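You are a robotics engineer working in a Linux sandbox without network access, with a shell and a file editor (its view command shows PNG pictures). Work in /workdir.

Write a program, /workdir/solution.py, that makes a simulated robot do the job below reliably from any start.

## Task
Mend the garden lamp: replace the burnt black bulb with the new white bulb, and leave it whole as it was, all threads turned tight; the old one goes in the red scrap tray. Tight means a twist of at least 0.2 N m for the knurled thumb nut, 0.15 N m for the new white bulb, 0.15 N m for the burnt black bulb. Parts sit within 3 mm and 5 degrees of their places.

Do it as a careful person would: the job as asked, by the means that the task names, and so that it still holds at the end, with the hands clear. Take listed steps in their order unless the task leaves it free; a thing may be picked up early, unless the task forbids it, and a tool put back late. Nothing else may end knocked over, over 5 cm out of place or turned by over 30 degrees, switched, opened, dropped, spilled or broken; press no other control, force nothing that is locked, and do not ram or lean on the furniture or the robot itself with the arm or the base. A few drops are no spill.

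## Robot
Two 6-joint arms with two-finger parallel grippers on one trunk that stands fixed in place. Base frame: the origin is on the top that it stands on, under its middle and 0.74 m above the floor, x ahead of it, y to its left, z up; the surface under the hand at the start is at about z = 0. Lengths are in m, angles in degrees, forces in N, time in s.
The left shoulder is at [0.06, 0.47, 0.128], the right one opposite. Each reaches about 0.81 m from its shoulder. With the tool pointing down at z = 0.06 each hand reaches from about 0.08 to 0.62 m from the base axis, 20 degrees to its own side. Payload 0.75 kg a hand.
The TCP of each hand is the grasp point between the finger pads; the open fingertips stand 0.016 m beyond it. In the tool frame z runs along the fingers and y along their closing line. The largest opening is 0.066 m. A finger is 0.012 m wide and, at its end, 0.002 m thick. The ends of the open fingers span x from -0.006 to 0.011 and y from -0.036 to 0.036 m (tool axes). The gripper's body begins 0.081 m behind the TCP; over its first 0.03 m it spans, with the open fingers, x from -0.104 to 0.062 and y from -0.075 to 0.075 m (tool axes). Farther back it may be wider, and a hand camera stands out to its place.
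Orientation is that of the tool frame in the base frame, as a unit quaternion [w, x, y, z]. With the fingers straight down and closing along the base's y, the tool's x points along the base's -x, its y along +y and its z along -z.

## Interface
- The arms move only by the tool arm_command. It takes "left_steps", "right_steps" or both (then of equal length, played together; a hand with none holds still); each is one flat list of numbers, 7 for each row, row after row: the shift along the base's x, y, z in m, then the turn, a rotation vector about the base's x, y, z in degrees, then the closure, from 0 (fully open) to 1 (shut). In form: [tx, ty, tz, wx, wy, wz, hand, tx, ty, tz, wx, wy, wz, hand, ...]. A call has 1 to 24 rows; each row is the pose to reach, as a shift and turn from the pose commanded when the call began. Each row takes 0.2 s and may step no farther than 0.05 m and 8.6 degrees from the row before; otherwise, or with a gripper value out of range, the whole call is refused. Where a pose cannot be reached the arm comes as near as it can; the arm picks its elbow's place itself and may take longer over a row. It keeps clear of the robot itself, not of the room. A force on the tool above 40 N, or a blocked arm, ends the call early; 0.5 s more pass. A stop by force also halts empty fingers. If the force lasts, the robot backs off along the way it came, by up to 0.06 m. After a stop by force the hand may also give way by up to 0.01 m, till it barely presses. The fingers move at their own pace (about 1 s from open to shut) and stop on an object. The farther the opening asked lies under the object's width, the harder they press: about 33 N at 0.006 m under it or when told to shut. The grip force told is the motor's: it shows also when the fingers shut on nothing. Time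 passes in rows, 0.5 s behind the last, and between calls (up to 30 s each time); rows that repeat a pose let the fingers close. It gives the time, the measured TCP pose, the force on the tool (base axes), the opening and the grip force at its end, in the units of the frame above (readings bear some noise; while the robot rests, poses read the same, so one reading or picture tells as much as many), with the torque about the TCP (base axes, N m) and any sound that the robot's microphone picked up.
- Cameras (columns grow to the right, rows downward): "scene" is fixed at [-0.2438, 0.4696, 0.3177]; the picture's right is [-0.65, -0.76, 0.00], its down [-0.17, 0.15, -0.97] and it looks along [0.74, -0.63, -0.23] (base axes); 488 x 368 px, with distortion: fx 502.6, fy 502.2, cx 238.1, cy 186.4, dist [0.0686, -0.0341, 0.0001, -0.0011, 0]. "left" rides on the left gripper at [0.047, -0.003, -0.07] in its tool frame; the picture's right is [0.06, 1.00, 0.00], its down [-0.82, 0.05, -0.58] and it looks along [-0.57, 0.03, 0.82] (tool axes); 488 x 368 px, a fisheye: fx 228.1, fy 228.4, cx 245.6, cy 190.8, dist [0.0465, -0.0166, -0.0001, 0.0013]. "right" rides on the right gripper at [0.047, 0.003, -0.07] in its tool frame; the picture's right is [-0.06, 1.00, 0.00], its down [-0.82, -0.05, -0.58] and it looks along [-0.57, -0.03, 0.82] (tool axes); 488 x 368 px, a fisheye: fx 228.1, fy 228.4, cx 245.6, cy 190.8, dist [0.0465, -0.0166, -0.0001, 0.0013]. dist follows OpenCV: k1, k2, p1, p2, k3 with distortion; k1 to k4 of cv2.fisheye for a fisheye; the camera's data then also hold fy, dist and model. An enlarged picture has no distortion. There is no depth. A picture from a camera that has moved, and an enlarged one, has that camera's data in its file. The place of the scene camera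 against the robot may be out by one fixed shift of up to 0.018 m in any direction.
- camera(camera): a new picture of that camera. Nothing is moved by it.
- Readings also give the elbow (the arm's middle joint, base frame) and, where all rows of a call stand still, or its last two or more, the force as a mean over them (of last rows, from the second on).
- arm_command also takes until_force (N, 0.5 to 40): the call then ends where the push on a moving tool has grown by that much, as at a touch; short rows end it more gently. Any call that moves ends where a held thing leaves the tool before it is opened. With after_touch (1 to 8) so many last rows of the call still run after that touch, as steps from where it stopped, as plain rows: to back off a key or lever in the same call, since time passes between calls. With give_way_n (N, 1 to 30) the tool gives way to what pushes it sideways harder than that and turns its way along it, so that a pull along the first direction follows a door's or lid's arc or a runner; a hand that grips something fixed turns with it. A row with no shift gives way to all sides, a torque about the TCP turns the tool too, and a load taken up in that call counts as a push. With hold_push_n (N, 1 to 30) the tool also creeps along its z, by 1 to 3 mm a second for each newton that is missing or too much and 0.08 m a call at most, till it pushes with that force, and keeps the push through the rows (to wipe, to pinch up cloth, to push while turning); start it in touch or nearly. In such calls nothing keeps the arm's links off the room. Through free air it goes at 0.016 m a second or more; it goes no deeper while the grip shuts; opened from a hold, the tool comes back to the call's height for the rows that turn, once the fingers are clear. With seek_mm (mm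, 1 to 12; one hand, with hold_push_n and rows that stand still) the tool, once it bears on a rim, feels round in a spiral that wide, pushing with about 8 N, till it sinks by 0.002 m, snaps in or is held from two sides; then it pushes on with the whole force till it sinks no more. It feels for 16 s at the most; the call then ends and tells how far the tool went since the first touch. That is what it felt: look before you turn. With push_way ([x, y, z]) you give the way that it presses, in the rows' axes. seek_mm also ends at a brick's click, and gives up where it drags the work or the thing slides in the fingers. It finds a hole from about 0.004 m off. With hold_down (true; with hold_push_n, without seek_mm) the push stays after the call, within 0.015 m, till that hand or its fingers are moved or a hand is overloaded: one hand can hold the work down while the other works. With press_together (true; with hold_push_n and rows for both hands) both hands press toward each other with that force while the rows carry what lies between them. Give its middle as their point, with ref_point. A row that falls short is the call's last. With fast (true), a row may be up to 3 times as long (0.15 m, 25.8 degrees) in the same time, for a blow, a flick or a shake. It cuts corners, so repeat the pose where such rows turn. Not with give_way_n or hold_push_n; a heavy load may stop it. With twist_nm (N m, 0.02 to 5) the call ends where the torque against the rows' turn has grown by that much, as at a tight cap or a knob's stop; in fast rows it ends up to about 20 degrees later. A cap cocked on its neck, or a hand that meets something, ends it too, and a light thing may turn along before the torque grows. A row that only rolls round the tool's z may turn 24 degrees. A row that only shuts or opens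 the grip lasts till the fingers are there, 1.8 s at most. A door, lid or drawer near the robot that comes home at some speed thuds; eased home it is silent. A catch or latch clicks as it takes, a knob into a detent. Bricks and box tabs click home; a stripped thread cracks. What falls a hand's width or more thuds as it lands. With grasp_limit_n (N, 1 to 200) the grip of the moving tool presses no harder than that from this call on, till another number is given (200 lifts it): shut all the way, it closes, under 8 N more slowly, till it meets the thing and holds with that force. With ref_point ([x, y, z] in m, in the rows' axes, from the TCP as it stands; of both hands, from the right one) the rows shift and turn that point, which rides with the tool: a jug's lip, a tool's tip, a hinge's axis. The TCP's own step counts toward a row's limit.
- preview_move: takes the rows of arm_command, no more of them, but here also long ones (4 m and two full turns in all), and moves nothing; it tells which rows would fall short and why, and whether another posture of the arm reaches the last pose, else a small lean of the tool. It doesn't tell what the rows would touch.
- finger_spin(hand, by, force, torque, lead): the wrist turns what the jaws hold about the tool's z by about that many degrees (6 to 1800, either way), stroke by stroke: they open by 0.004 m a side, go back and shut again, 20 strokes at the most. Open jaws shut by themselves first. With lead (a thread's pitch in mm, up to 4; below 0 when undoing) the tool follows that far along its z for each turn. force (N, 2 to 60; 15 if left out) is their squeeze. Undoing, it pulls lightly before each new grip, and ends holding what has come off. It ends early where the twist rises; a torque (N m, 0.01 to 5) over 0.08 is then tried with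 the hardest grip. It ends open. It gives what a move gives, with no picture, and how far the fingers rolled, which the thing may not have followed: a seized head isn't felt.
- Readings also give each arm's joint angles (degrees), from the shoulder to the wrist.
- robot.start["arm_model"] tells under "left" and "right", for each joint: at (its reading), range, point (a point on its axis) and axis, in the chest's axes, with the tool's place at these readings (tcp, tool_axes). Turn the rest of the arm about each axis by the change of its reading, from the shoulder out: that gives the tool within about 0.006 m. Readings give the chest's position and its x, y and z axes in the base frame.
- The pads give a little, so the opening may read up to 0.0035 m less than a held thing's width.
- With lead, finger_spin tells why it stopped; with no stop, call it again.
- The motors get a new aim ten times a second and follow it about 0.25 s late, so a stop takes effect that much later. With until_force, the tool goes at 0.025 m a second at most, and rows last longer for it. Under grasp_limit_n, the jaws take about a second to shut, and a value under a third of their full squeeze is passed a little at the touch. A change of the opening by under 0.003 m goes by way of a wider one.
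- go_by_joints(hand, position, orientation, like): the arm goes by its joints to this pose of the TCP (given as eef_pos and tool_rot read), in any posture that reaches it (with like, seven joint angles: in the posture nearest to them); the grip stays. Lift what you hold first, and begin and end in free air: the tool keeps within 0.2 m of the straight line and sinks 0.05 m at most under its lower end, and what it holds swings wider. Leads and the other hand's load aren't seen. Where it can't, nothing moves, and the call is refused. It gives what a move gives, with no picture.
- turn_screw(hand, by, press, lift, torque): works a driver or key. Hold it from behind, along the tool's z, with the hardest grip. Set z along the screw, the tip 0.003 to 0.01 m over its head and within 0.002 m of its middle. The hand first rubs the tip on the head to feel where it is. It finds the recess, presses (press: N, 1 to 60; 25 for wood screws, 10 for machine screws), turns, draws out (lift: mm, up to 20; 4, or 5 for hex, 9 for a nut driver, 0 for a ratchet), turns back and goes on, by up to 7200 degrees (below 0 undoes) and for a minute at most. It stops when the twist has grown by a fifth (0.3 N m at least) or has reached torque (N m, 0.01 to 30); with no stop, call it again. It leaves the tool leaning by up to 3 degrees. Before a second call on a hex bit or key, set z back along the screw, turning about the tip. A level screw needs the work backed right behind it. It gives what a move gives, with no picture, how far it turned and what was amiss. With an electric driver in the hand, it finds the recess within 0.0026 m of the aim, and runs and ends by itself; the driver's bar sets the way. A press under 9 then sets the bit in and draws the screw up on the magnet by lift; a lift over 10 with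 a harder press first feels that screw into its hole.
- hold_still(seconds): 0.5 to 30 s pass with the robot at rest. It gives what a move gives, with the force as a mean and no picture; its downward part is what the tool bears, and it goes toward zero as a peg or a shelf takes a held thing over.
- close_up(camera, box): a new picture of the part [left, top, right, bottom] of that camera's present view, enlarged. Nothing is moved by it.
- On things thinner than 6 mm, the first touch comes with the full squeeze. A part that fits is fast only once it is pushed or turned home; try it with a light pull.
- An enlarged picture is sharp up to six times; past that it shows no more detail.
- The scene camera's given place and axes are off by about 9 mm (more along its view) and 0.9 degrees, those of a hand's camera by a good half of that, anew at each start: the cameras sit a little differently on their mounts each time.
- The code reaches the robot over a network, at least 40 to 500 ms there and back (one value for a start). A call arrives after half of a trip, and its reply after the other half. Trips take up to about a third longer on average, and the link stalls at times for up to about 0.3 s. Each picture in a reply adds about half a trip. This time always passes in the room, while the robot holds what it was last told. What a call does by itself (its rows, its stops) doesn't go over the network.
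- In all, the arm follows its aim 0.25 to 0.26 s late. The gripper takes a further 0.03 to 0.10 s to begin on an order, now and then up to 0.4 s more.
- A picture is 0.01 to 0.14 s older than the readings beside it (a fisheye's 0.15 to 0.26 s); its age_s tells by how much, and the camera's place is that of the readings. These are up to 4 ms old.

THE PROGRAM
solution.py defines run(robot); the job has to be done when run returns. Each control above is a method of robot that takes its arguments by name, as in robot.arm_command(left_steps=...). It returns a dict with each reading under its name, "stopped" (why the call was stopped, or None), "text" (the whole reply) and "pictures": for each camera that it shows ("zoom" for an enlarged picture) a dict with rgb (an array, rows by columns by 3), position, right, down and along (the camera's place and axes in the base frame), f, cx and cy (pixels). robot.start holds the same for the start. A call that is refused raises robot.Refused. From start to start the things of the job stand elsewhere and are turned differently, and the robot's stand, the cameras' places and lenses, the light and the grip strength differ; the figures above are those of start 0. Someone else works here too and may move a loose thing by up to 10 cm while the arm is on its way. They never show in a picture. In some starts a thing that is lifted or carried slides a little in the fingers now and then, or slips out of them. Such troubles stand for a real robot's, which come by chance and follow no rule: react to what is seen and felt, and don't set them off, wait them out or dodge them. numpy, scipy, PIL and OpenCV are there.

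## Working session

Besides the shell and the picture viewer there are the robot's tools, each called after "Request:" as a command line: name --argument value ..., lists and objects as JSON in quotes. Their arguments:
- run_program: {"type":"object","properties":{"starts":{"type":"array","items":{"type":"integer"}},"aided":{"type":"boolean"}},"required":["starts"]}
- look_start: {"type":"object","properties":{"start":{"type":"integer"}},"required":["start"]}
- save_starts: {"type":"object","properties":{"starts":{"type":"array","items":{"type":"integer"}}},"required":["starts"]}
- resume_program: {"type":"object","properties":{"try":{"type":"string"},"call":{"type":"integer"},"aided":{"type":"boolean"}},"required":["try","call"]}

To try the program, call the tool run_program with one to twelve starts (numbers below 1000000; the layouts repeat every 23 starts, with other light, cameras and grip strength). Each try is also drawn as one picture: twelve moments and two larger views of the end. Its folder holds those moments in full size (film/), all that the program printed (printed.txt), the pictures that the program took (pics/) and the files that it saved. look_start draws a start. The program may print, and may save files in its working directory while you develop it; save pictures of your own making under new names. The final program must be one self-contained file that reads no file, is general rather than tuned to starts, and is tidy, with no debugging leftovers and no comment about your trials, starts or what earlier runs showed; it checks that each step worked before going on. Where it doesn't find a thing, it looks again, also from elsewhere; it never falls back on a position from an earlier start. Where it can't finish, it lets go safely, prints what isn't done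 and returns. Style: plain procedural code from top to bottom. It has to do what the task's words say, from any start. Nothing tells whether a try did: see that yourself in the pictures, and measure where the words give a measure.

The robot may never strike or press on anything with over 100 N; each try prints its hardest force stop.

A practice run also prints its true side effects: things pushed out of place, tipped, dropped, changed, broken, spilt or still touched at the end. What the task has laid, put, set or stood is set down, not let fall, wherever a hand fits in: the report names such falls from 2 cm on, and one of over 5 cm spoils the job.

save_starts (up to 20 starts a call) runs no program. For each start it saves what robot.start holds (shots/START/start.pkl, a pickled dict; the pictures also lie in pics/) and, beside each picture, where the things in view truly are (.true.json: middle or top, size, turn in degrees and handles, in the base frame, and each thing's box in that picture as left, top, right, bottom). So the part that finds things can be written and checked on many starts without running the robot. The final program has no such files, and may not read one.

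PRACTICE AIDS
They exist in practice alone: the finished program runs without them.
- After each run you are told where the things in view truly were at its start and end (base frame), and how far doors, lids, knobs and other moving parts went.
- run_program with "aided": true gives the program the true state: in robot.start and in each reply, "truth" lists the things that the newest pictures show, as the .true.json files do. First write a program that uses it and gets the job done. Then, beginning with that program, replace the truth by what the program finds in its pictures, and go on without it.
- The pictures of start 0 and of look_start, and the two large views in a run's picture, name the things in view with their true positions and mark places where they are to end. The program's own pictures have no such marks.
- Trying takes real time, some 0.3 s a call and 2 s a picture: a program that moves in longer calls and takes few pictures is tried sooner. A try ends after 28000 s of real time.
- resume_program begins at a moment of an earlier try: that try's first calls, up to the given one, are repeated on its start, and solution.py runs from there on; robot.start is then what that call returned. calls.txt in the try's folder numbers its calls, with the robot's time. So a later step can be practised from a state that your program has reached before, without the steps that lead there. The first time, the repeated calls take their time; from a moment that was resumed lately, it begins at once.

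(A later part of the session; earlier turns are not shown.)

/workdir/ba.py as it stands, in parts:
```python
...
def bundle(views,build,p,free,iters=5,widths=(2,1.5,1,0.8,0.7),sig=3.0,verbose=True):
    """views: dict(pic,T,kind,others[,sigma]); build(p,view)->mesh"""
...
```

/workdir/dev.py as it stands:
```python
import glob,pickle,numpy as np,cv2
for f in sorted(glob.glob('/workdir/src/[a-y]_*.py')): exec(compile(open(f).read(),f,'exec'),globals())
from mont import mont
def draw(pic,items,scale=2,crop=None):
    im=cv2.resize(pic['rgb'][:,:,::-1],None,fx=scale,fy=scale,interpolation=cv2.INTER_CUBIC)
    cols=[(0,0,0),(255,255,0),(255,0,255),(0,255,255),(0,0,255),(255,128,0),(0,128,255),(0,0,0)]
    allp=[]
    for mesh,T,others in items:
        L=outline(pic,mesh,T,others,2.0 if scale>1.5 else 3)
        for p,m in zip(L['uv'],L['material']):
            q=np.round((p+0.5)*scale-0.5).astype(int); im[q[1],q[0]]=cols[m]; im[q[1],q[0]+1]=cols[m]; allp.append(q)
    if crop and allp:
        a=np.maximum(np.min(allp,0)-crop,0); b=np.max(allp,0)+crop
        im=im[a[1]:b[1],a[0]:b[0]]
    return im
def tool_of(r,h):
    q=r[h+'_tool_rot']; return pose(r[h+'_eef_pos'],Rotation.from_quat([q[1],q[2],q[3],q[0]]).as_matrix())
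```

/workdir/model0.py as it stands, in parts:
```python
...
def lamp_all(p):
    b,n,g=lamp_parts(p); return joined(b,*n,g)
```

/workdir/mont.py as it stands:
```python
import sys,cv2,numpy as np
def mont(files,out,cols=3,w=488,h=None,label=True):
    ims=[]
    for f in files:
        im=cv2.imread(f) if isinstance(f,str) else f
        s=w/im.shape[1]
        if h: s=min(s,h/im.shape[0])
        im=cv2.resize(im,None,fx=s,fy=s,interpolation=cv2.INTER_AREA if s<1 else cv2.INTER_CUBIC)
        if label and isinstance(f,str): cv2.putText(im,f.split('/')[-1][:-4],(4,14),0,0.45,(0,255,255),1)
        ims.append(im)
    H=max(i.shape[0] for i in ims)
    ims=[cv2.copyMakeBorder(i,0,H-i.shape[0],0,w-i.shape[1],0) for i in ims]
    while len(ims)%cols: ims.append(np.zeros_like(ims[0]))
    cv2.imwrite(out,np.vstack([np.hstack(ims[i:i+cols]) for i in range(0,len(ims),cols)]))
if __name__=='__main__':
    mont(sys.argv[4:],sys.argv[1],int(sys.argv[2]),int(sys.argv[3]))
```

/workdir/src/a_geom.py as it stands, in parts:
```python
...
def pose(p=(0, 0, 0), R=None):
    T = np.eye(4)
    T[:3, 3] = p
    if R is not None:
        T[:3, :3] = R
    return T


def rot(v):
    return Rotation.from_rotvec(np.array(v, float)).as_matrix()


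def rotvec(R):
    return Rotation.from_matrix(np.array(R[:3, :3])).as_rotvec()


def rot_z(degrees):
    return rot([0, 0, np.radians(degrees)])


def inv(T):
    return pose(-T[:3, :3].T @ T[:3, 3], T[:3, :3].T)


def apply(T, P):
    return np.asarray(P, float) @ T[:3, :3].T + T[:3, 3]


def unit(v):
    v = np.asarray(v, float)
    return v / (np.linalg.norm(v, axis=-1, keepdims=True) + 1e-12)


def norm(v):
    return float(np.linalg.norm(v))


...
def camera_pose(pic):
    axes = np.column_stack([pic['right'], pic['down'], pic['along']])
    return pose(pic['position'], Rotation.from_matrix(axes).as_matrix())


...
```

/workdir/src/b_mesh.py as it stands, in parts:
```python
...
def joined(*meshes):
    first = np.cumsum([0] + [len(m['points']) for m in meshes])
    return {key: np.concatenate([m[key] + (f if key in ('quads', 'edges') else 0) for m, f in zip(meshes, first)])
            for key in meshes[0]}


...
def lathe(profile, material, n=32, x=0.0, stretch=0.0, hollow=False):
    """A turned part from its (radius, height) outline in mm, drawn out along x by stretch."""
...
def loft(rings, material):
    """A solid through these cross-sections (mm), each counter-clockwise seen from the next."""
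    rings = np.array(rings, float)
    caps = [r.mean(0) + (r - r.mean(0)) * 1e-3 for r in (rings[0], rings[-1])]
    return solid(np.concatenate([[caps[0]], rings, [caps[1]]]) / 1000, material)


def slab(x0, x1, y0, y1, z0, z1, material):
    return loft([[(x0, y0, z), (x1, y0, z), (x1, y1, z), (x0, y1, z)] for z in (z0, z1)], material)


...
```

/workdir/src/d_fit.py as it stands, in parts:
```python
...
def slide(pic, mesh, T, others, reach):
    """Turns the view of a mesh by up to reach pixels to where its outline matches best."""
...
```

```bash
cd /workdir; cat > t4.py <<'E'
from model0 import *
from ba import *
p,Ts=pickle.load(open('lamp2.pkl','rb')); p['bn']=26
a=np.radians(np.arange(0,90,10))
M=joined(lamp_all(p),lathe([(p['glr'],21)]+[(p['glr']*np.cos(t),p['glz']+p['gle']*np.sin(t)) for t in a],MAT,24))
L=pose([0.232,-0.012,0],rot_z(-114))
for s in (1,24):
    D=pickle.load(open(f'runs/006_start{s}/data.pkl','rb'))
    for i,d in enumerate(D):
        if d['tag'] not in('roll','back','wide'): continue
        pic=d['pic']; T=inv(camera_pose(pic))@L
        T=slide(pic,M,T,[],40)
        T,sh,n=fit(pic,M,T,[],[10]*3+[30]*3,(6,4,3,1.5,0.8,0.8))
        d['T']=T; d['share']=sh
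        h=d['cam']; X=inv(tool_of(d['read'],h))@camera_pose(pic)
        Tt=L@inv(T)@inv(X); Tr=tool_of(d['read'],h)
        if s==1: print(i,h[0],d['tag'],round(sh,2),n,np.degrees(rotvec(Tt@inv(Tr))).round(1),((Tt-Tr)[:3,3]*1000).round(1),d['read'][h+'_joint angles'])
        pic.pop('float',0); pic.pop('soft',0)
    pickle.dump(D,open(f'd6_{s}.pkl','wb'))
E
python3 t4.py
```

```text
0 r roll 0.89 544 [ 2.7  2.1 -0.3] [-6.4 -0.3  7.9] [69.2, 22.1, 0.0, 70.0, 0.5, 87.2, -0.3]
1 r roll 0.83 488 [ 2.5  2.1 -0.2] [-2.6 -0.7  7.3] [69.2, 22.8, 0.0, 70.0, 0.3, 87.5, -70.2]
2 r roll 0.8 532 [ 2.4  1.7 -0.5] [-1.2  2.4  6.8] [69.2, 22.9, 0.0, 69.9, 0.6, 87.8, -140.1]
3 r roll 0.83 510 [ 2.5  2.1 -0.2] [-2.8 -0.6  7.2] [69.8, 22.9, 0.0, 69.4, -1.0, 88.4, -70.4]
4 r roll 0.88 544 [ 2.5  2.1 -0.2] [-6.3 -0.2  7.7] [69.9, 23.1, 0.0, 68.4, -1.1, 89.2, 0.6]
5 r roll 0.83 471 [ 2.7  2.  -0.4] [-7.2  3.4  7.9] [70.0, 23.1, 0.0, 69.0, -1.1, 88.5, 70.6]
6 r roll 0.79 529 [ 2.7  2.1 -0.3] [-3.4  4.9  6.8] [70.0, 23.2, 0.0, 69.1, -0.9, 88.6, 140.2]
7 r roll 0.83 495 [ 2.8  2.  -0.5] [-6.8  3.5  8. ] [69.1, 23.1, 0.0, 69.5, 1.1, 88.6, 69.9]
8 r roll 0.89 544 [ 2.6  2.1 -0.4] [-6.2  0.1  7.9] [68.8, 23.1, 0.0, 68.7, 1.5, 89.2, -0.3]
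9 r back 0.9 544 [ 2.6  2.2 -0.3] [-6.2 -0.2  7.7] [69.6, 21.8, 0.0, 70.9, -0.4, 88.5, -0.3]
10 r back 0.91 506 [ 2.5  2.1 -0.3] [-6.2 -0.3  7.5] [69.4, 18.6, 0.0, 72.8, 0.1, 87.5, -0.1]
11 r back 0.9 514 [ 2.6  2.1 -0.3] [-6.5 -0.4  7.4] [69.5, 20.1, 0.0, 71.4, -0.2, 88.4, 0.1]
12 r back 0.9 532 [ 2.7  2.1 -0.3] [-6.3 -0.3  7.6] [69.3, 20.6, 0.0, 71.4, 0.0, 88.3, -0.3]
13 r back 0.89 525 [ 2.7  2.1 -0.3] [-6.3 -0.5  7.7] [69.4, 20.5, 0.0, 71.2, 0.1, 88.5, -0.2]
14 r back 0.89 534 [ 2.6  2.2 -0.4] [-6.3 -0.3  7.4] [69.4, 20.4, 0.0, 72.5, 0.1, 87.6, 0.3]
15 r wide 0.94 453 [ 2.5  2.1 -0.5] [-7.1  0.2  7.1] [69.5, 6.4, 0.0, 92.1, 0.0, 81.3, 0.2]
16 r wide 0.95 373 [ 2.6  2.  -0.8] [-8.5  0.5  6.4] [69.5, -7.0, 0.0, 108.6, 0.0, 77.8, 0.2]
17 r wide 0.98 403 [ 2.5  1.9 -1.2] [-7.8  1.3  6. ] [69.6, -1.6, 0.0, 119.9, -0.3, 60.5, 0.2]
18 r wide 0.95 294 [2.6 2.  0.1] [-7.7 -2.   7.5] [69.8, -6.7, 0.0, 88.4, 0.0, 99.1, -0.4]
19 r wide 0.62 415 [ 2.4  2.8 -0.3] [-7.8 -1.7  9.1] [83.7, 8.2, 0.0, 85.8, -0.3, 86.5, 14.3]
20 r wide 0.65 411 [ 2.8  0.8 -0.5] [-7.7 -0.1  7.1] [54.5, 8.4, 0.0, 84.3, 0.6, 87.0, -14.6]
21 r wide 0.9 508 [ 2.6  1.1 -0.8] [-3.1 -0.1  6.1] [53.1, 15.4, 0.0, 89.6, 0.6, 75.2, -76.5]
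22 r wide 0.91 490 [ 2.6  2.  -0.4] [-5.9 -1.2  7.5] [69.5, 11.4, 0.0, 84.2, -0.5, 71.3, -0.3]
23 r wide 0.85 251 [ 2.5  1.9 -0.5] [-4.4 -2.4  7.7] [69.4, 10.4, 0.0, 87.2, -0.1, 52.4, 0.1]
24 r wide 0.86 327 [ 2.3  2.  -0.1] [-3.5 -2.4  8. ] [68.8, 11.0, 0.0, 78.1, 1.6, 70.3, -40.6]
25 r wide 0.85 399 [ 2.6  2.  -0.3] [-6.7 -0.   8.9] [69.8, 12.7, 0.0, 76.7, -1.2, 71.5, 40.2]
26 r wide 0.72 557 [ 2.8  2.  -0. ] [-5.7 -0.   7.6] [69.1, 35.2, 0.0, 50.7, 0.9, 94.5, 0.3]
27 r wide 0.88 366 [ 2.7  2.1 -0. ] [-6.1 -0.8  7. ] [69.8, 19.4, 0.0, 61.4, -0.2, 109.8, -0.1]
34 l roll 0.77 484 [-0.6 -3.3  1.6] [-3.  -9.  -0.5] [70.3, 27.4, 0.0, 61.4, 0.1, 90.8, -0.2]
35 l roll 0.8 508 [-0.3 -3.7  1.3] [  0.2 -10.8  -0.7] [70.6, 28.1, 0.0, 61.3, -0.7, 91.5, 69.7]
36 l roll 0.81 531 [-0.1 -3.5  1.5] [ 2.8 -8.1 -0.7] [70.7, 28.5, 0.0, 60.6, -0.6, 91.8, 140.6]
37 l roll 0.78 521 [-0.2 -3.7  1.3] [  0.2 -10.5  -1.3] [70.0, 28.5, 0.0, 61.1, 1.1, 91.8, 69.7]
38 l roll 0.75 484 [-0.5 -3.4  1.6] [-3.  -8.8 -0.8] [69.7, 28.5, 0.0, 60.3, 1.7, 92.2, -0.7]
39 l roll 0.82 563 [-0.3 -3.2  1.4] [-2.9 -5.6 -1.2] [69.7, 28.5, 0.0, 59.6, 1.7, 92.6, -70.5]
40 l roll 0.78 557 [-0.  -3.3  1.2] [ 0.3 -4.4 -1.7] [69.8, 28.5, 0.0, 60.2, 1.1, 92.0, -140.7]
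41 l roll 0.82 569 [-0.4 -3.2  1.4] [-2.8 -5.8 -0.8] [70.9, 28.5, 0.0, 61.0, -1.1, 91.5, -70.1]
42 l roll 0.78 488 [-0.6 -3.4  1.5] [-3.  -9.3 -0.9] [70.9, 28.4, 0.0, 60.0, -1.3, 93.0, 0.3]
43 l back 0.78 486 [-0.6 -3.4  1.6] [-3.3 -9.1 -1.1] [70.4, 26.4, 0.0, 63.4, 0.2, 91.2, 0.0]
44 l back 0.79 450 [-0.7 -3.4  1.7] [-2.7 -9.1 -0.8] [70.4, 23.6, 0.0, 65.0, 0.0, 90.3, -0.1]
45 l back 0.78 457 [-0.6 -3.4  1.6] [-2.8 -9.3 -0.9] [70.6, 25.5, 0.0, 63.2, 0.0, 91.3, -0.2]
46 l back 0.77 467 [-0.6 -3.4  1.6] [-2.9 -9.  -0.6] [70.3, 25.9, 0.0, 63.0, -0.2, 91.2, 0.5]
47 l back 0.78 459 [-0.6 -3.4  1.7] [-2.9 -9.2 -0.5] [70.4, 25.4, 0.0, 63.0, 0.1, 91.5, -0.2]
48 l back 0.79 466 [-0.7 -3.4  1.6] [-2.9 -9.1 -0.7] [70.4, 25.0, 0.0, 64.0, -0.1, 91.0, 0.2]
49 l wide 0.91 489 [-0.6 -3.4  1. ] [-2.2 -9.  -0.4] [70.5, 10.9, 0.0, 86.4, -0.2, 82.4, 0.3]
50 l wide 0.9 427 [-0.5 -3.4  0.8] [-1.7 -8.8  0.3] [70.2, -2.2, 0.0, 103.0, 0.0, 79.2, -0.5]
51 l wide 0.93 508 [-0.6 -3.  -0. ] [-2.8 -8.4  0. ] [70.2, 1.9, 0.0, 115.8, 0.2, 61.0, -0.4]
52 l wide 0.91 303 [-0.6 -3.5  2.1] [-2.4 -8.6  0.8] [70.4, -2.6, 0.0, 84.3, 0.1, 99.1, 0.1]
53 l wide 0.38 437 [ 0.  -4.4  1.2] [-4.2 -6.1  1.2] [56.5, 12.5, 0.0, 79.3, 0.2, 88.9, -13.5]
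54 l wide 0.72 429 [-1.3 -3.2  1.3] [ -3.2 -10.5  -0.5] [84.1, 13.0, 0.0, 77.9, -0.5, 88.6, 13.3]
55 l wide 0.92 552 [-1.2 -3.3  0.6] [ -1.4 -11.7  -0.5] [86.2, 19.7, 0.0, 83.5, -0.9, 77.0, 75.9]
56 l wide 0.82 484 [-0.7 -2.9  1.3] [-3.5 -9.   0.2] [70.5, 15.7, 0.0, 78.4, 0.3, 73.4, 0.0]
57 l wide 0.74 162 [-0.7 -2.4  0.8] [-6.3 -9.3  1.4] [70.1, 14.9, 0.0, 80.6, 0.5, 54.2, -0.5]
58 l wide 0.78 413 [-0.8 -2.9  1.4] [ -2.4 -10.6   1.6] [71.0, 15.8, 0.0, 71.4, -1.9, 72.5, 41.1]
59 l wide 0.78 371 [-0.6 -2.6  1.3] [-4.3 -7.2 -0.3] [69.9, 17.6, 0.0, 70.0, 1.5, 73.5, -40.7]
60 l wide 0.69 562 [-0.7 -3.4  1.9] [-4.1 -9.2 -1.4] [70.7, 43.6, 0.0, 35.7, -0.6, 101.1, -0.2]
61 l wide 0.83 326 [-0.4 -3.7  2.2] [-3.2 -9.9 -1.7] [70.5, 25.1, 0.0, 52.1, -0.3, 113.1, -0.1]
```

```bash
cd /workdir; cat > t5.py <<'E'
from dev import *
from scipy.optimize import least_squares
np.set_printoptions(suppress=True,precision=2,linewidth=160)
def chain(m,q,chest):
    T=pose(chest); pts=[];ax=[]
    for i in range(7):
        a=np.array(m['axis'][i]); p=np.array(m['point'][i])
        pts.append(apply(T,p)); ax.append(T[:3,:3]@a)
        if not a.any(): continue
        R=rot(unit(a)*np.radians(q[i]-m['at'][i])); T=T@pose(p-R@p,R)
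    return T@pose(m['tcp'],Rotation.from_matrix(np.array(m['tool_axes']).T).as_matrix()),np.array(pts),np.array(ax)
L=pose([0.232,-0.012,0],rot_z(-114))
def lever(pts,ax,T):
    # gravity torque shape: masses at elbow, wrist, hand
    ms=[(1,0.8,(pts[1]+pts[3])/2),(3,0.9,(pts[3]+pts[5])/2),(5,0.25,(pts[5]+pts[6])/2),(6,0.75,apply(T,[-0.008,0,-0.1]))]
    return np.array([sum(m*9.8*np.cross(c-pts[i],[0,0,-1])@ax[i] for j,m,c in ms if j>=i) for i in range(7)])
out={}
for s in (1,24):
  D=pickle.load(open(f'd6_{s}.pkl','rb')); S=pickle.load(open(f'shots/{s}/start.pkl','rb'))
  for h in ('right','left'):
    m=S['arm_model'][h]; V=[d for d in D if d['cam']==h and d.get('share',0)>0.72 and d['tag']!='fing']
    for d in V:
        d['q']=np.array(d['read'][h+'_joint angles']); d['F'],pts,ax=chain(m,d['q'],[0,0,0.128]); d['Tr']=tool_of(d['read'],h); d['g']=lever(pts,ax,d['F'])
    print(s,h,'FK err',np.std([(d['F']-d['Tr'])[:3,3]*1000 for d in V],0),np.mean([(d['F']-d['Tr'])[:3,3]*1000 for d in V],0))
    X0=inv(V[0]['Tr'])@camera_pose(V[0]['pic'])
    print('  X0',X0[:3,3]*1000,np.degrees(rotvec(X0)))
    def res(x,sag,pr=True):
        X=pose(x[14:17]/1000,rot(np.radians(x[17:20])))@X0; r=[]
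        Lw=L@pose([x[20]/1000,x[21]/1000,0],rot_z(x[22]))
        for d in V:
            F=chain(m,d['q']+x[:7]+sag*x[7:14]*d['g'],[0,0,0.128])[0]
            C=F@inv(d['F'])@d['Tr']@X
            E=inv(Lw)@C@d['T']
            r+=[np.r_[np.degrees(rotvec(E))/0.15,(apply(E,[0,0,0.05])-[0,0,0.05])*1000/0.3]]
        r=np.array(r)
        return np.r_[r.ravel(),x[:7]/4,x[7:14]/1,x[14:17]/4,x[17:20]/0.5,x[20:23]/0.3] if pr else r
    for sag in (0,1):
        o=least_squares(res,np.zeros(23),args=(sag,),loss='soft_l1'); x=o.x; r=res(x,sag,False)
        print('  sag',sag,'rms deg',r[:,:3].std(0)*.15,'mm',r[:,3:].std(0)*.3,'\n    dq',x[:7],'c',x[7:14],'cam',x[14:20],'L',x[20:])
    print('    g',V[0]['g'],'total',x[:7]+x[7:14]*V[0]['g'])
    out[s,h]=pose(x[14:17]/1000,rot(np.radians(x[17:20])))@X0
pickle.dump(out,open('handeye6.pkl','wb'))
E
python3 t5.py
```

```text
1 right FK err [0.24 0.23 0.31] [ 0.01 -0.01 -0.01]
  X0 [ 47.44   2.45 -70.55] [-26.81 -28.53  90.26]
  sag 0 rms deg [0.11 0.08 0.1 ] mm [0.36 0.52 0.58] 
    dq [-0.59 -0.7  -0.    0.11  2.67 -1.1  -0.55] c [-0.  0. -0. -0. -0.  0. -0.] cam [ 2.73  1.49 -2.41 -0.23 -0.03 -0.02] L [-2.3  -0.    0.16]
  sag 1 rms deg [0.1  0.09 0.1 ] mm [0.33 0.51 0.46] 
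    dq [-0.6  -1.81  0.    1.13  2.68 -0.93 -0.56] c [ 0.    0.08  0.   -0.15  1.14  0.51  0.08] cam [ 2.52  1.52 -0.1  -0.22 -0.05 -0.02] L [-0.05  0.01  0.15]
    g [ 0.    8.12  0.    4.33 -0.01  0.07  0.  ] total [-0.6  -1.2   0.    0.46  2.67 -0.89 -0.56]
1 left FK err [0.3  0.2  0.28] [-0.09 -0.05  0.04]
  X0 [ 47.01  -2.87 -70.39] [-28.03 -26.46  83.73]
  sag 0 rms deg [0.06 0.08 0.14] mm [0.2  0.2  0.38] 
    dq [ 1.5   0.4  -0.   -0.21 -3.08 -1.51  2.28] c [ 0.  0. -0. -0. -0. -0.  0.] cam [-0.34 -2.98 -1.5   0.05 -0.29 -0.02] L [-0.64 -0.31 -0.74]
  sag 1 rms deg [0.07 0.09 0.14] mm [0.19 0.18 0.39] 
    dq [ 1.51  0.58  0.   -0.07 -3.08 -1.59  2.27] c [ 0.   -0.01  0.   -0.03 -0.21 -0.16  0.01] cam [-0.27 -2.99 -2.35  0.05 -0.29 -0.02] L [-0.32 -0.2  -0.76]
    g [ 0.    8.63  0.    4.33 -0.    0.07  0.  ] total [ 1.51  0.5   0.   -0.22 -3.08 -1.6   2.27]
24 right FK err [0.3  0.23 0.26] [ 0.06 -0.02 -0.07]
  X0 [ 47.79   2.75 -70.68] [-26.88 -28.66  90.2 ]
  sag 0 rms deg [0.12 0.11 0.11] mm [0.24 0.5  0.6 ] 
    dq [-0.6  -0.78 -0.    0.23  2.7  -1.15 -0.46] c [-0. -0. -0. -0. -0. -0. -0.] cam [-3.39  1.67 -3.68 -0.19  0.18 -0.01] L [-1.98 -0.    0.15]
  sag 1 rms deg [0.11 0.09 0.11] mm [0.26 0.49 0.46] 
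    dq [-0.61 -1.82  0.    1.43  2.71 -0.97 -0.45] c [-0.    0.08  0.   -0.22  1.07  0.61  0.06] cam [-3.56  1.7  -1.58 -0.18  0.14 -0.01] L [-0.03  0.01  0.13]
    g [0.   8.14 0.   4.31 0.   0.05 0.  ] total [-0.61 -1.19  0.    0.5   2.71 -0.94 -0.45]
24 left FK err [0.27 0.16 0.3 ] [ 0.13 -0.03  0.01]
  X0 [ 47.03  -2.78 -70.48] [-28.07 -26.38  83.75]
  sag 0 rms deg [0.07 0.07 0.13] mm [0.21 0.28 0.5 ] 
    dq [ 1.52  0.42 -0.   -0.27 -3.09 -1.45  1.93] c [ 0. -0. -0. -0. -0.  0. -0.] cam [ 0.1   3.19 -8.4  -0.32 -0.48 -0.02] L [-0.59 -0.3  -0.7 ]
  sag 1 rms deg [0.08 0.07 0.13] mm [0.18 0.25 0.51] 
    dq [ 1.52  0.56  0.   -0.12 -3.09 -1.55  1.93] c [-0.   -0.01  0.   -0.03 -0.5  -0.17 -0.01] cam [ 0.18  3.17 -9.23 -0.32 -0.47 -0.02] L [-0.32 -0.2  -0.7 ]
    g [ 0.    8.63  0.    4.32 -0.    0.06  0.  ] total [ 1.52  0.5   0.   -0.26 -3.09 -1.56  1.93]
```

```bash
cd /workdir
cat > t6.py <<'E'
from ba import *
X=pickle.load(open('handeye6.pkl','rb'))
F0=dict(x0=-5,x1=5,t=2,zt=16,xb0=-21,xb1=21,tb=22,yi=0,yb=1,ob0=-21,ob1=21,ot0=-5,ot1=5,g0=0)
def fing(p,gap,mat=BLACK,zb=-34):
    g=gap*500+p['g0']; out=[]
    rings=[[(p['xb0'],g+p['yb'],zb),(p['xb1'],g+p['yb'],zb),(p['ob1'],g+p['tb'],zb),(p['ob0'],g+p['tb'],zb)],
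           [(p['x0'],g,p['zt']),(p['x1'],g,p['zt']),(p['x1'],g+p['t'],p['zt']),(p['x0'],g+p['t'],p['zt'])]]
    a=loft(rings,mat); b=loft([[(x,-y,z) for x,y,z in r[::-1]] for r in rings],mat)
    return joined(a,b)
def base(gap):
    g=gap*500
    return joined(*[slab(-25,25,*sorted((s*(g-1),s*(g+28))),-65,-28,HIDDEN) for s in(-1,1)])
if __name__=='__main__':
  views=[]
  build=lambda p,v:joined(fing(p,v['kind']),base(v['kind']))
  for s in (1,24):
    D=pickle.load(open(f'd6_{s}.pkl','rb'))
    for i,d in enumerate(D):
        h='right' if i<34 else 'left'; gap=d['read'][h+'_finger_gap']
        if d['tag']=='fing' or (d['tag']=='wide' and i%4==0):
            T=inv(X[s,h]); views.append(dict(pic=d['pic'],T=T,prior=T,kind=gap,sigma=[.15,.15,.15,.3,.3,1.5],tag=(s,h,gap)))
        if d['tag']=='grip':
            T=inv(camera_pose(d['pic']))@tool_of(d['read'],h)
            v=dict(pic=d['pic'],kind=gap,sigma=[5]*3+[20]*3,tag=(s,h,gap,'scene'))
            m=build(F0,v); T=slide(d['pic'],m,T,[],70); v['T']=fit(d['pic'],m,T,[],v['sigma'],(10,6,4,3))[0]
            views.append(v)
  free='x0 x1 t xb0 xb1 tb yb ob0 ob1 g0'.split()
  p=bundle(views,build,F0,free,14,(8,6,5,4,3,3,2,2,1.5,1,1,0.8),sig=5)
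  for v in views: print(v['tag'],round(v['share'],2),((inv(v['prior'])@v['T'])[:3,3]*1000).round(1) if 'prior' in v else '',end='|')
  pickle.dump(p,open('fing.pkl','wb'))
  sel=[v for v in views if 'prior' not in v][:4]+[v for v in views if 'prior' in v and v['pic']['f']>300][:2]
  mont([draw(v['pic'],[(build(p,v),v['T'],[])],2,20) for v in sel],'v/a.png',3,500,450)
E
python3 t6.py
```

```text
0 rms 5.444 share 0.221 step 4.59
1 rms 1.833 share 0.561 step 2.33
2 rms 1.194 share 0.746 step 1.0
3 rms 0.99 share 0.828 step 1.1
4 rms 0.809 share 0.887 step 0.51
5 rms 0.81 share 0.894 step 0.2
6 rms 0.612 share 0.93 step 0.15
7 rms 0.605 share 0.935 step 0.2
8 rms 0.494 share 0.948 step 0.71
9 rms 0.36 share 0.96 step 1.46
10 rms 0.355 share 0.961 step 0.42
11 rms 0.297 share 0.964 step 0.37
12 rms 0.294 share 0.964 step 0.14
13 rms 0.294 share 0.964 step 0.21
x0=-1.82(0.16) x1=8.22(0.12) t=1.51(0.16) xb0=-19.99(0.48) xb1=17.07(3.58) tb=23.26(0.74) yb=5.11(0.24) ob0=-21.10(1.22) ob1=18.31(0.28) g0=-0.06(0.07)
(1, 'right', 0.066) 0.99 [ 0.  -0.2  1.8]|(1, 'right', 0.066) 0.95 [ 0.1 -0.2  1.9]|(1, 'right', 0.066) 0.99 [ 0.  -0.2  1.8]|(1, 'right', 0.066, 'scene') 1.0 |(1, 'right', 0.066) 1.0 [ 0.  -0.2  1.7]|(1, 'right', 0.066) 1.0 [-0.2 -0.   1.9]|(1, 'right', 0.0328, 'scene') 1.0 |(1, 'right', 0.0328) 0.93 [ 0.2 -0.1  1.5]|(1, 'right', 0.0328) 0.93 [0.  0.  1.5]|(1, 'left', 0.066) 0.99 [ 0.1 -0.2 -1.7]|(1, 'left', 0.066) 0.98 [ 0.1 -0.1 -1.7]|(1, 'left', 0.066) 1.0 [ 0.1 -0.1 -1.7]|(1, 'left', 0.066, 'scene') 0.94 |(1, 'left', 0.066) 0.91 [ 0.  -0.1 -1.8]|(1, 'left', 0.066) 0.81 [-0.1  0.1 -1.7]|(1, 'left', 0.0328, 'scene') 0.99 |(1, 'left', 0.0328) 0.99 [ 0.2 -0.1 -1.8]|(1, 'left', 0.0328) 0.97 [ 0.1  0.1 -1.9]|(24, 'right', 0.066) 1.0 [ 0.  -0.1  1.5]|(24, 'right', 0.066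) 0.85 [ 0.  -0.1  1.6]|(24, 'right', 0.066) 1.0 [ 0.  -0.1  1.5]|(24, 'right', 0.066, 'scene') 0.98 |(24, 'right', 0.066) 0.97 [ 0.  -0.1  1.5]|(24, 'right', 0.066) 0.96 [-0.2  0.1  1.6]|(24, 'right', 0.033, 'scene') 1.0 |(24, 'right', 0.033) 0.94 [ 0.  -0.1  1.6]|(24, 'right', 0.033) 0.92 [-0.2  0.1  1.8]|(24, 'left', 0.066) 0.98 [ 0.  -0.1 -1.3]|(24, 'left', 0.066) 1.0 [ 0.  -0.1 -1.4]|(24, 'left', 0.066) 1.0 [ 0.  -0.1 -1.4]|(24, 'left', 0.066, 'scene') 0.93 |(24, 'left', 0.066) 0.98 [ 0.  -0.1 -1.3]|(24, 'left', 0.066) 0.97 [-0.1  0.1 -1.3]|(24, 'left', 0.033, 'scene') 0.99 |(24, 'left', 0.033) 0.95 [ 0.  -0.1 -1.1]|(24, 'left', 0.033) 0.93 [-0.2  0.1 -1. ]|
```

View /workdir/v/a.png

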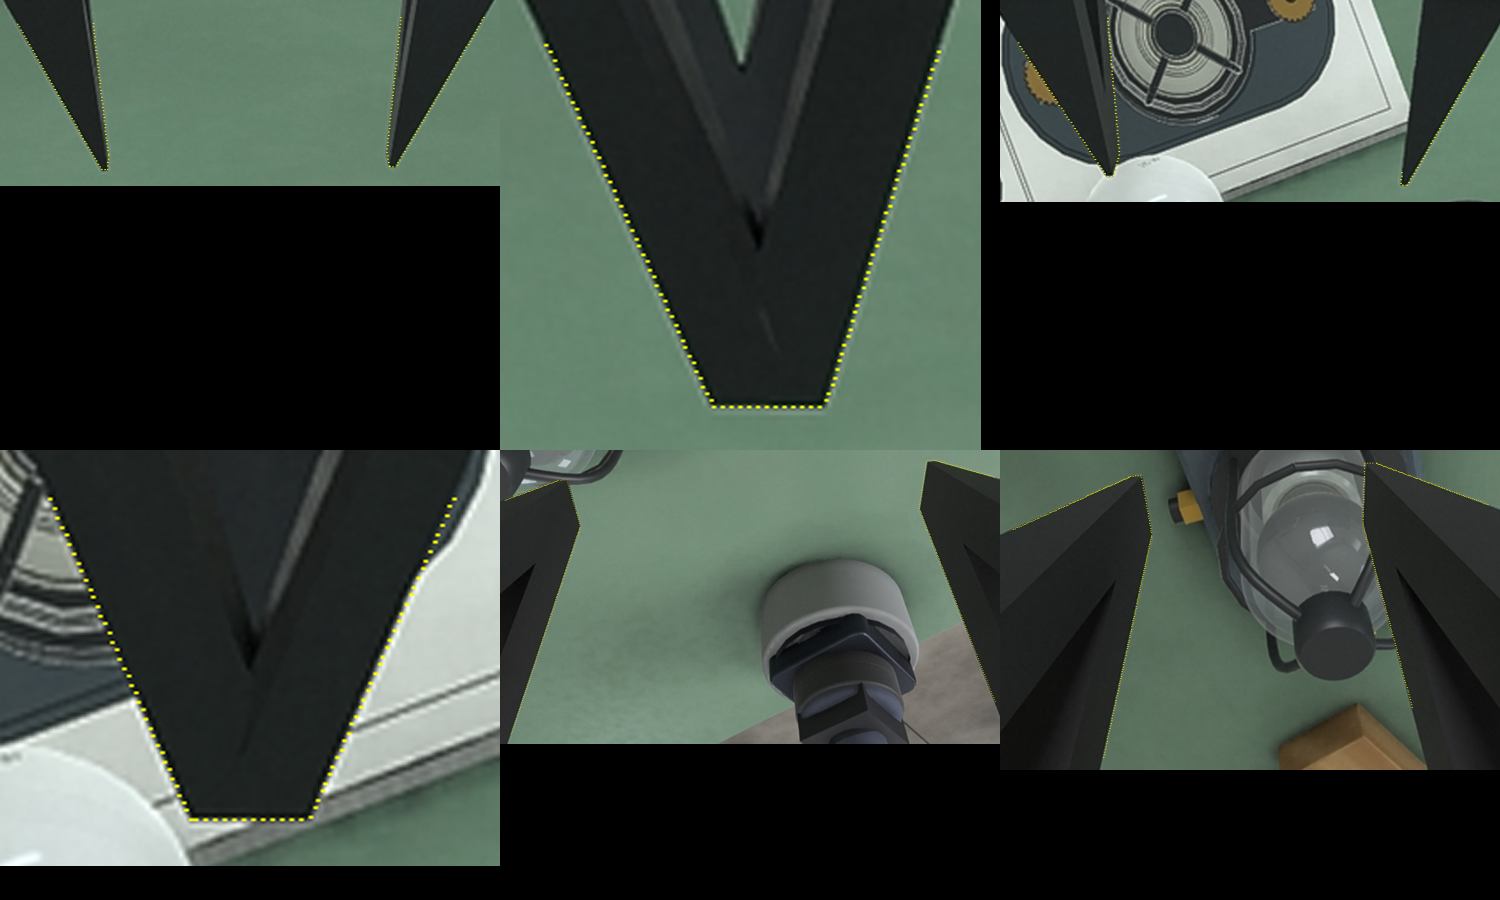

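```bash
cd /workdir
cat > src/e_kin.py <<'E'


# ---------------------------------------------------------------- the arm's kinematics

def spin(axis, degrees):
    x, y, z = axis
    K = np.array([[0, -z, y], [z, 0, -x], [-y, x, 0]])
    return np.eye(3) + np.sin(np.radians(degrees)) * K + (1 - np.cos(np.radians(degrees))) * K @ K


def chain(arm, q):
    """Tool pose at these joint angles, and its twist (shift, turn) for one degree of each joint."""
    T, points, axes = pose(arm['chest']), [], []
    for point, axis, angle in zip(arm['point'], arm['axis'], q - arm['at']):
        points.append(apply(T, point))
        axes.append(T[:3, :3] @ axis)
        R = spin(axis, angle)
        T = T @ pose(point - R @ point, R)
    T = T @ arm['tool']
    return T, np.radians(np.vstack([np.cross(axes, T[:3, 3] - points).T, np.transpose(axes)]))


def twist(A, B):
    """Shift and turn, in the base's axes, that lead from pose A to pose B."""
    return np.r_[B[:3, 3] - A[:3, 3], rotvec(B[:3, :3] @ A[:3, :3].T)]


def solve(arm, T, q):
    """Joint angles near q that put the tool at T, or None."""
    q = np.array(q, float)
    for _ in range(30):
        now, J = chain(arm, q)
        error = twist(now, T)
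        if norm(error) < 2e-5:
            return q
        step = np.linalg.solve(J.T @ J + 1e-8 * np.eye(len(q)), J.T @ error)
        q += step * min(1, 25 / np.abs(step).max())
    return None


def make_arm(start, hand):
    model = start['arm_model'][hand]
    joints = [i for i, axis in enumerate(model['axis']) if any(axis)]
    axes = Rotation.from_matrix(np.transpose(model['tool_axes'])).as_matrix()
    return {'hand': hand, 'joints': joints, 'chest': np.array(start['chest position']),
            'point': np.array(model['point'])[joints], 'axis': unit(model['axis'])[joints],
            'at': np.array(model['at'])[joints], 'range': np.array(model['range'])[joints],
            'tool': pose(model['tcp'], axes)}


def read_pose(reply, hand):
    w, x, y, z = reply[hand + '_tool_rot']
    return pose(reply[hand + '_eef_pos'], Rotation.from_quat([x, y, z, w]).as_matrix())
E
cat > col.py <<'E'

def run(robot):
    import pickle
    s=robot.start; log=[]
    rng=np.random.default_rng(0)
    for h,sg in (('right',-1),('left',1)):
        A=make_arm(s,h); r=robot.hold_still(seconds=0.5)
        c=np.array(r[h+'_joint angles'])[A['joints']]
        def to(c1,n=1,still=0,tag=''):
            nonlocal c
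            T0=chain(A,c)[0]; rows=[]
            for i in list(range(1,n+1))+[n]*still:
                t=twist(T0,chain(A,c+(c1-c)*i/n)[0]); rows+=list(t[:3])+list(np.degrees(t[3:]))+[0]
            r=robot.arm_command(**{h+'_steps':[float(x) for x in rows]})
            c=c1.copy()
            q=solve(A,read_pose(r,h),c)
            log.append((h,tag,r['time'],c.copy(),q,np.array(r[h+'_joint angles'])[A['joints']],r[h+'_force'],r[h+'_torque']))
        T=pose([0.3,0.2*sg*0+0.1*sg,0.15],rot_z(-50*sg)@np.diag([-1.,1,-1]))
        c0=solve(A,T,c); to(c0,14,0,'go')
        dirs=np.array([1,1,1,1,1,1.])
        for d in (1,-1,1):
            for k in range(9): to(c+d*0.2*dirs*[1,1,1,2,1,1],1,0,'step')
        for k in range(3): to(c,1,0,'rest')
        for k in range(10): to(c0+rng.choice([-1,1],6)*2,2,0,'big'); to(c0,2,0,'back')
        to(solve(A,pose([0.3,0.3*sg,0.22],T[:3,:3]),c),10)
    pickle.dump(log,open('log.pkl','wb'))
E
cat src/a_geom.py src/e_kin.py col.py > solution.py
```

```text
(no output)
```

Request:
run_program --starts '[2,11,19]'

```text
start 2: the program ran to its end; ended at 131 s after 106 calls; force stops 0; side effects: none; picture: runs/007_start2/film.png
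truly, at the start (base frame, m): cast lamp body middle [0.234, -0.081, 0.024], turned -84.0 degrees; lamp glass middle [0.228, -0.082, 0.064], turned -84.0 degrees; wire lamp guard middle [0.228, -0.082, 0.078], turned -84.0 degrees; new white bulb middle [0.362, -0.05, 0.038], turned -39.0 degrees; knurled thumb nut middle [0.221, -0.017, 0.04], turned -84.0 degrees; knurled thumb nut middle [0.234, -0.148, 0.04], turned -84.0 degrees; burnt black bulb middle [0.228, -0.082, 0.059], turned -84.0 degrees; red scrap tray top [0.32, -0.32, 0.004], turned -90.0 degrees; red scrap tray middle [0.32, -0.32, 0.015], turned -90.0 degrees; bulb block middle [0.33, 0.195, 0.014], turned -90.0 degrees; leaflet middle [0.552, -0.102, 0.133], turned -83.0 degrees; blue cartridge fuse middle [0.38, 0.372, 0.03], turned -90.0 degrees
truly, at the end (base frame, m): cast lamp body middle [0.234, -0.081, 0.024], turned -84.0 degrees; lamp glass middle [0.228, -0.082, 0.064], turned -84.0 degrees; wire lamp guard middle [0.228, -0.082, 0.078], turned -84.0 degrees; new white bulb middle [0.362, -0.05, 0.038], turned -39.0 degrees; knurled thumb nut middle [0.221, -0.017, 0.04], turned -84.0 degrees; knurled thumb nut middle [0.234, -0.148, 0.04], turned -84.0 degrees; burnt black bulb middle [0.228, -0.082, 0.059], turned -84.0 degrees; red scrap tray top [0.32, -0.32, 0.004], turned -90.0 degrees; blue cartridge fuse middle [0.38, 0.372, 0.03], turned -90.0 degrees; bulb block middle [0.33, 0.195, 0.014], turned -90.0 degrees; green cartridge fuse middle [0.38, 0.413, 0.03], turned -90.0 degrees; porcelain screw cap middle [0.293, 0.443, 0.019], turned -90.0 degrees; red scrap tray middle [0.32, -0.32, 0.015], turned -90.0 degrees; grey cartridge fuse middle [0.38, 0.454, 0.03],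 turned -90.0 degrees; fuse rack middle [0.38, 0.454, 0.015], turned -90.0 degrees; porcelain screw cap middle [0.225, 0.477, 0.019], turned -90.0 degrees

start 11: the program ran to its end; ended at 102 s after 106 calls; force stops 0; side effects: none; picture: runs/007_start11/film.png
truly, at the start (base frame, m): cast lamp body middle [0.351, -0.029, 0.024], turned -56.0 degrees; lamp glass middle [0.346, -0.034, 0.064], turned -56.0 degrees; wire lamp guard middle [0.346, -0.034, 0.078], turned -56.0 degrees; new white bulb middle [0.248, 0.129, 0.038], turned -29.0 degrees; knurled thumb nut middle [0.309, 0.021, 0.04], turned -56.0 degrees; knurled thumb nut middle [0.383, -0.088, 0.04], turned -56.0 degrees; burnt black bulb middle [0.346, -0.034, 0.059], turned -56.0 degrees; red scrap tray top [0.32, -0.32, 0.004], turned -90.0 degrees; bulb block middle [0.33, 0.195, 0.014], turned -90.0 degrees; leaflet middle [0.597, 0.013, 0.133], turned -90.0 degrees; red scrap tray middle [0.32, -0.32, 0.015], turned -90.0 degrees; blue cartridge fuse middle [0.38, 0.372, 0.03], turned -90.0 degrees; green cartridge fuse middle [0.38, 0.413, 0.03], turned -90.0 degrees; porcelain screw cap middle [0.293, 0.443, 0.019], turned -90.0 degrees; grey cartridge fuse middle [0.38, 0.454, 0.03], turned -90.0 degrees; fuse rack middle [0.38, 0.454, 0.015], turned -90.0 degrees
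truly, at the end (base frame, m): cast lamp body middle [0.351, -0.029, 0.024], turned -56.0 degrees; lamp glass middle [0.346, -0.034, 0.064], turned -56.0 degrees; wire lamp guard middle [0.346, -0.034, 0.078], turned -56.0 degrees; new white bulb middle [0.248, 0.129, 0.038], turned -29.0 degrees; knurled thumb nut middle [0.309, 0.021, 0.04], turned -56.0 degrees; knurled thumb nut middle [0.383, -0.088, 0.04], turned -56.0 degrees; burnt black bulb middle [0.346, -0.034, 0.059], turned -56.0 degrees; red scrap tray top [0.32, -0.32, 0.004], turned -90.0 degrees; red scrap tray middle [0.32, -0.32, 0.015], turned -90.0 degrees; blue cartridge fuse middle [0.38, 0.372, 0.03], turned -90.0 degrees; green cartridge fuse middle [0.38, 0.413, 0.03], turned -90.0 degrees; bulb block middle [0.33, 0.195, 0.014], turned -90.0 degrees; porcelain screw cap middle [0.293, 0.443, 0.019], turned -90.0 degrees; grey cartridge fuse middle [0.38, 0.454, 0.03], turned -90.0 degrees; fuse rack middle [0.38, 0.454, 0.015], turned -90.0 degrees; porcelain screw cap middle [0.225, 0.477, 0.019], turned -90.0 degrees

start 19: the program ran to its end; ended at 108 s after 106 calls; force stops 0; side effects: none; picture: runs/007_start19/film.png
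truly, at the start (base frame, m): cast lamp body middle [0.376, 0.0, 0.024], turned -154.0 degrees; lamp glass middle [0.372, 0.005, 0.064], turned -154.0 degrees; wire lamp guard middle [0.372, 0.005, 0.078], turned -154.0 degrees; new white bulb middle [0.409, 0.209, 0.038], turned 33.0 degrees; knurled thumb nut middle [0.431, 0.034, 0.04], turned -154.0 degrees; knurled thumb nut middle [0.313, -0.024, 0.04], turned -154.0 degrees; burnt black bulb middle [0.372, 0.005, 0.059], turned -154.0 degrees; red scrap tray top [0.32, -0.32, 0.004], turned -90.0 degrees; bulb block middle [0.33, 0.195, 0.014], turned -90.0 degrees; red scrap tray middle [0.32, -0.32, 0.015], turned -90.0 degrees; blue cartridge fuse middle [0.38, 0.372, 0.03], turned -90.0 degrees; green cartridge fuse middle [0.38, 0.413, 0.03], turned -90.0 degrees; leaflet middle [0.617, -0.159, 0.133], turned -93.0 degrees; porcelain screw cap middle [0.293, 0.443, 0.019], turned -90.0 degrees; grey cartridge fuse middle [0.38, 0.454, 0.03], turned -90.0 degrees; fuse rack middle [0.38, 0.454, 0.015], turned -90.0 degrees
truly, at the end (base frame, m): cast lamp body middle [0.376, 0.0, 0.024], turned -154.0 degrees; lamp glass middle [0.372, 0.005, 0.064], turned -154.0 degrees; wire lamp guard middle [0.372, 0.005, 0.078], turned -154.0 degrees; new white bulb middle [0.409, 0.209, 0.038], turned 33.0 degrees; knurled thumb nut middle [0.431, 0.034, 0.04], turned -154.0 degrees; knurled thumb nut middle [0.313, -0.024, 0.04], turned -154.0 degrees; burnt black bulb middle [0.372, 0.005, 0.059], turned -154.0 degrees; red scrap tray top [0.32, -0.32, 0.004], turned -90.0 degrees; blue cartridge fuse middle [0.38, 0.372, 0.03], turned -90.0 degrees; red scrap tray middle [0.32, -0.32, 0.015], turned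 -90.0 degrees; green cartridge fuse middle [0.38, 0.413, 0.03], turned -90.0 degrees; bulb block middle [0.33, 0.195, 0.014], turned -90.0 degrees; porcelain screw cap middle [0.293, 0.443, 0.019], turned -90.0 degrees; grey cartridge fuse middle [0.38, 0.454, 0.03], turned -90.0 degrees; fuse rack middle [0.38, 0.454, 0.015], turned -90.0 degrees; porcelain screw cap middle [0.225, 0.477, 0.019], turned -90.0 degrees
```

```bash
cd /workdir; python3 -c "
import pickle,glob,numpy as np
np.set_printoptions(suppress=True,precision=2,linewidth=200,floatmode='fixed')
for n,f in enumerate(sorted(glob.glob('runs/007*/log.pkl'))):
    L=pickle.load(open(f,'rb'))
    for h in ('right','left'):
        l=[x for x in L if x[0]==h]
        if n==0 and h=='right':
            for x in l[:31]: print(x[1],x[2],x[3]-l[0][3],x[4]-l[0][3],x[6])
        E=np.array([b[3]-b[4] for a,b in zip(l,l[1:]) if b[1]=='back']); S=np.array([np.sign(b[3]-a[3]) for a,b in zip(l,l[1:]) if b[1]=='back'])
        up=np.array([E[S[:,i]>0,i].mean() for i in range(6)]); dn=np.array([E[S[:,i]<0,i].mean() for i in range(6)])
        sd=np.array([np.std(E[:,i]-np.where(S[:,i]>0,up[i],dn[i])) for i in range(6)])
        e=lambda k:l[k][3]-l[k][4]
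        print(f[5:16],h,'w',(up-dn)/2,'sd',sd,'wstep',((e(9)+e(27))/2-e(18))/2)
"
```

```text
go 4.7 [0.00 0.00 0.00 0.00 0.00 0.00] [-0.28 -0.50  0.48  0.42  0.04  0.11] [2.1, 3.6, 3.9]
step 5.5 [0.20 0.20 0.20 0.40 0.20 0.20] [-0.15 -0.33  0.64  0.76  0.04  0.04] [-0.8, -1.8, 1.4]
step 6.2 [0.40 0.40 0.40 0.80 0.40 0.40] [ 0.22 -0.26  0.81  1.11  0.12  0.24] [-0.3, -0.5, 1.9]
step 7.0 [0.60 0.60 0.60 1.20 0.60 0.60] [0.39 0.08 0.94 1.51 0.48 0.24] [1.5, 1.6, 3.4]
step 7.8 [0.80 0.80 0.80 1.60 0.80 0.80] [0.43 0.35 0.99 2.11 0.87 0.29] [-1.1, -1.3, 2.4]
step 8.6 [1.00 1.00 1.00 2.00 1.00 1.00] [0.69 0.39 1.24 2.47 0.90 0.44] [0.7, 0.5, 3.4]
step 9.4 [1.20 1.20 1.20 2.40 1.20 1.20] [0.95 0.67 1.50 2.83 1.08 1.03] [-0.8, 0.2, 2.5]
step 10.2 [1.40 1.40 1.40 2.80 1.40 1.40] [1.22 0.72 1.74 3.10 1.16 1.26] [1.3, 1.6, 2.7]
step 11.0 [1.60 1.60 1.60 3.20 1.60 1.60] [1.51 1.07 1.82 3.44 1.60 1.43] [-0.8, -1.4, 2.1]
step 11.8 [1.80 1.80 1.80 3.60 1.80 1.80] [1.61 1.09 2.13 3.90 1.53 1.44] [0.9, 1.1, 4.2]
step 12.5 [1.60 1.60 1.60 3.20 1.60 1.60] [1.37 1.26 2.18 3.91 1.58 1.20] [-4.0, -6.8, -1.3]
step 13.3 [1.40 1.40 1.40 2.80 1.40 1.40] [1.21 1.29 2.14 3.58 1.53 1.20] [-2.6, -4.2, -1.0]
step 14.1 [1.20 1.20 1.20 2.40 1.20 1.20] [0.91 1.26 2.15 3.36 1.27 0.98] [-3.3, -3.4, -1.3]
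step 14.9 [1.00 1.00 1.00 2.00 1.00 1.00] [0.89 1.20 1.72 2.76 1.06 0.97] [-3.1, -5.3, -4.0]
step 15.7 [0.80 0.80 0.80 1.60 0.80 0.80] [0.76 1.23 1.55 2.21 1.00 0.93] [-3.2, -3.0, -3.4]
step 16.5 [0.60 0.60 0.60 1.20 0.60 0.60] [0.37 1.29 1.30 2.24 0.89 0.13] [2.3, 1.4, -3.0]
step 17.2 [0.40 0.40 0.40 0.80 0.40 0.40] [0.29 1.17 1.39 1.69 0.72 0.15] [1.1, 0.8, -3.5]
step 18.0 [0.20 0.20 0.20 0.40 0.20 0.20] [0.08 1.09 1.30 1.25 0.23 0.01] [-0.7, 2.4, -5.0]
step 18.8 [ 0.00  0.00  0.00 -0.00  0.00 -0.00] [-0.10  0.95  1.17  0.74  0.13 -0.03] [1.2, 2.9, -3.8]
step 19.6 [0.20 0.20 0.20 0.40 0.20 0.20] [-0.17  0.88  1.19  0.99  0.16 -0.14] [-0.7, -2.5, -5.3]
step 20.5 [0.40 0.40 0.40 0.80 0.40 0.40] [0.24 0.87 1.14 1.10 0.55 0.21] [-2.1, -3.3, -4.3]
step 21.3 [0.60 0.60 0.60 1.20 0.60 0.60] [0.43 0.88 1.11 1.36 0.55 0.25] [1.2, 1.8, -0.9]
step 22.1 [0.80 0.80 0.80 1.60 0.80 0.80] [0.58 0.81 1.19 1.85 0.64 0.31] [3.2, 3.6, 1.5]
step 22.9 [1.00 1.00 1.00 2.00 1.00 1.00] [0.69 0.84 1.19 2.40 0.81 0.74] [3.1, 3.4, 1.8]
step 23.6 [1.20 1.20 1.20 2.40 1.20 1.20] [0.97 0.86 1.53 2.69 1.08 0.81] [2.1, 3.4, 3.4]
step 24.4 [1.40 1.40 1.40 2.80 1.40 1.40] [1.24 0.94 1.67 3.03 1.33 0.98] [1.5, 1.6, 3.5]
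step 25.2 [1.60 1.60 1.60 3.20 1.60 1.60] [1.43 0.96 2.07 3.48 1.31 1.60] [-0.8, -0.2, 3.5]
step 26.0 [1.80 1.80 1.80 3.60 1.80 1.80] [1.39 0.97 2.30 4.02 1.26 1.56] [0.9, 0.9, 2.8]
rest 26.8 [1.80 1.80 1.80 3.60 1.80 1.80] [1.44 1.07 2.25 4.00 1.36 1.61] [0.2, -0.8, 3.2]
rest 27.6 [1.80 1.80 1.80 3.60 1.80 1.80] [1.42 1.16 2.15 4.06 1.48 1.58] [0.2, -0.6, 2.0]
rest 28.4 [1.80 1.80 1.80 3.60 1.80 1.80] [1.43 1.16 2.19 4.06 1.44 1.59] [-0.5, -0.5, 2.0]
007_start11 right w [0.12 0.82 0.46 0.15 0.26 0.21] sd [0.08 0.14 0.22 0.09 0.15 0.14] wstep [0.10 0.86 0.38 0.19 0.27 0.14]
007_start11 left w [0.13 0.74 0.54 0.20 0.26 0.21] sd [0.07 0.08 0.17 0.08 0.18 0.11] wstep [0.03 0.89 0.21 0.30 0.30 0.07]
007_start19 right w [0.05 0.93 0.10 0.11 0.23 0.22] sd [0.10 0.12 0.22 0.11 0.27 0.15] wstep [-0.07  0.80  0.30  0.28  0.14 -0.12]
007_start19 left w [0.02 0.80 0.41 0.19 0.29 0.26] sd [0.06 0.05 0.14 0.09 0.16 0.12] wstep [0.12 0.75 0.23 0.25 0.11 0.26]
007_start2/ right w [0.17 0.34 0.35 0.28 0.18 0.16] sd [0.18 0.29 0.23 0.15 0.23 0.30] wstep [ 0.49  0.89 -0.00  0.40 -0.10 -0.34]
007_start2/ left w [0.06 0.81 0.43 0.09 0.30 0.15] sd [0.07 0.07 0.19 0.08 0.18 0.16] wstep [0.13 0.72 0.29 0.15 0.17 0.06]
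```

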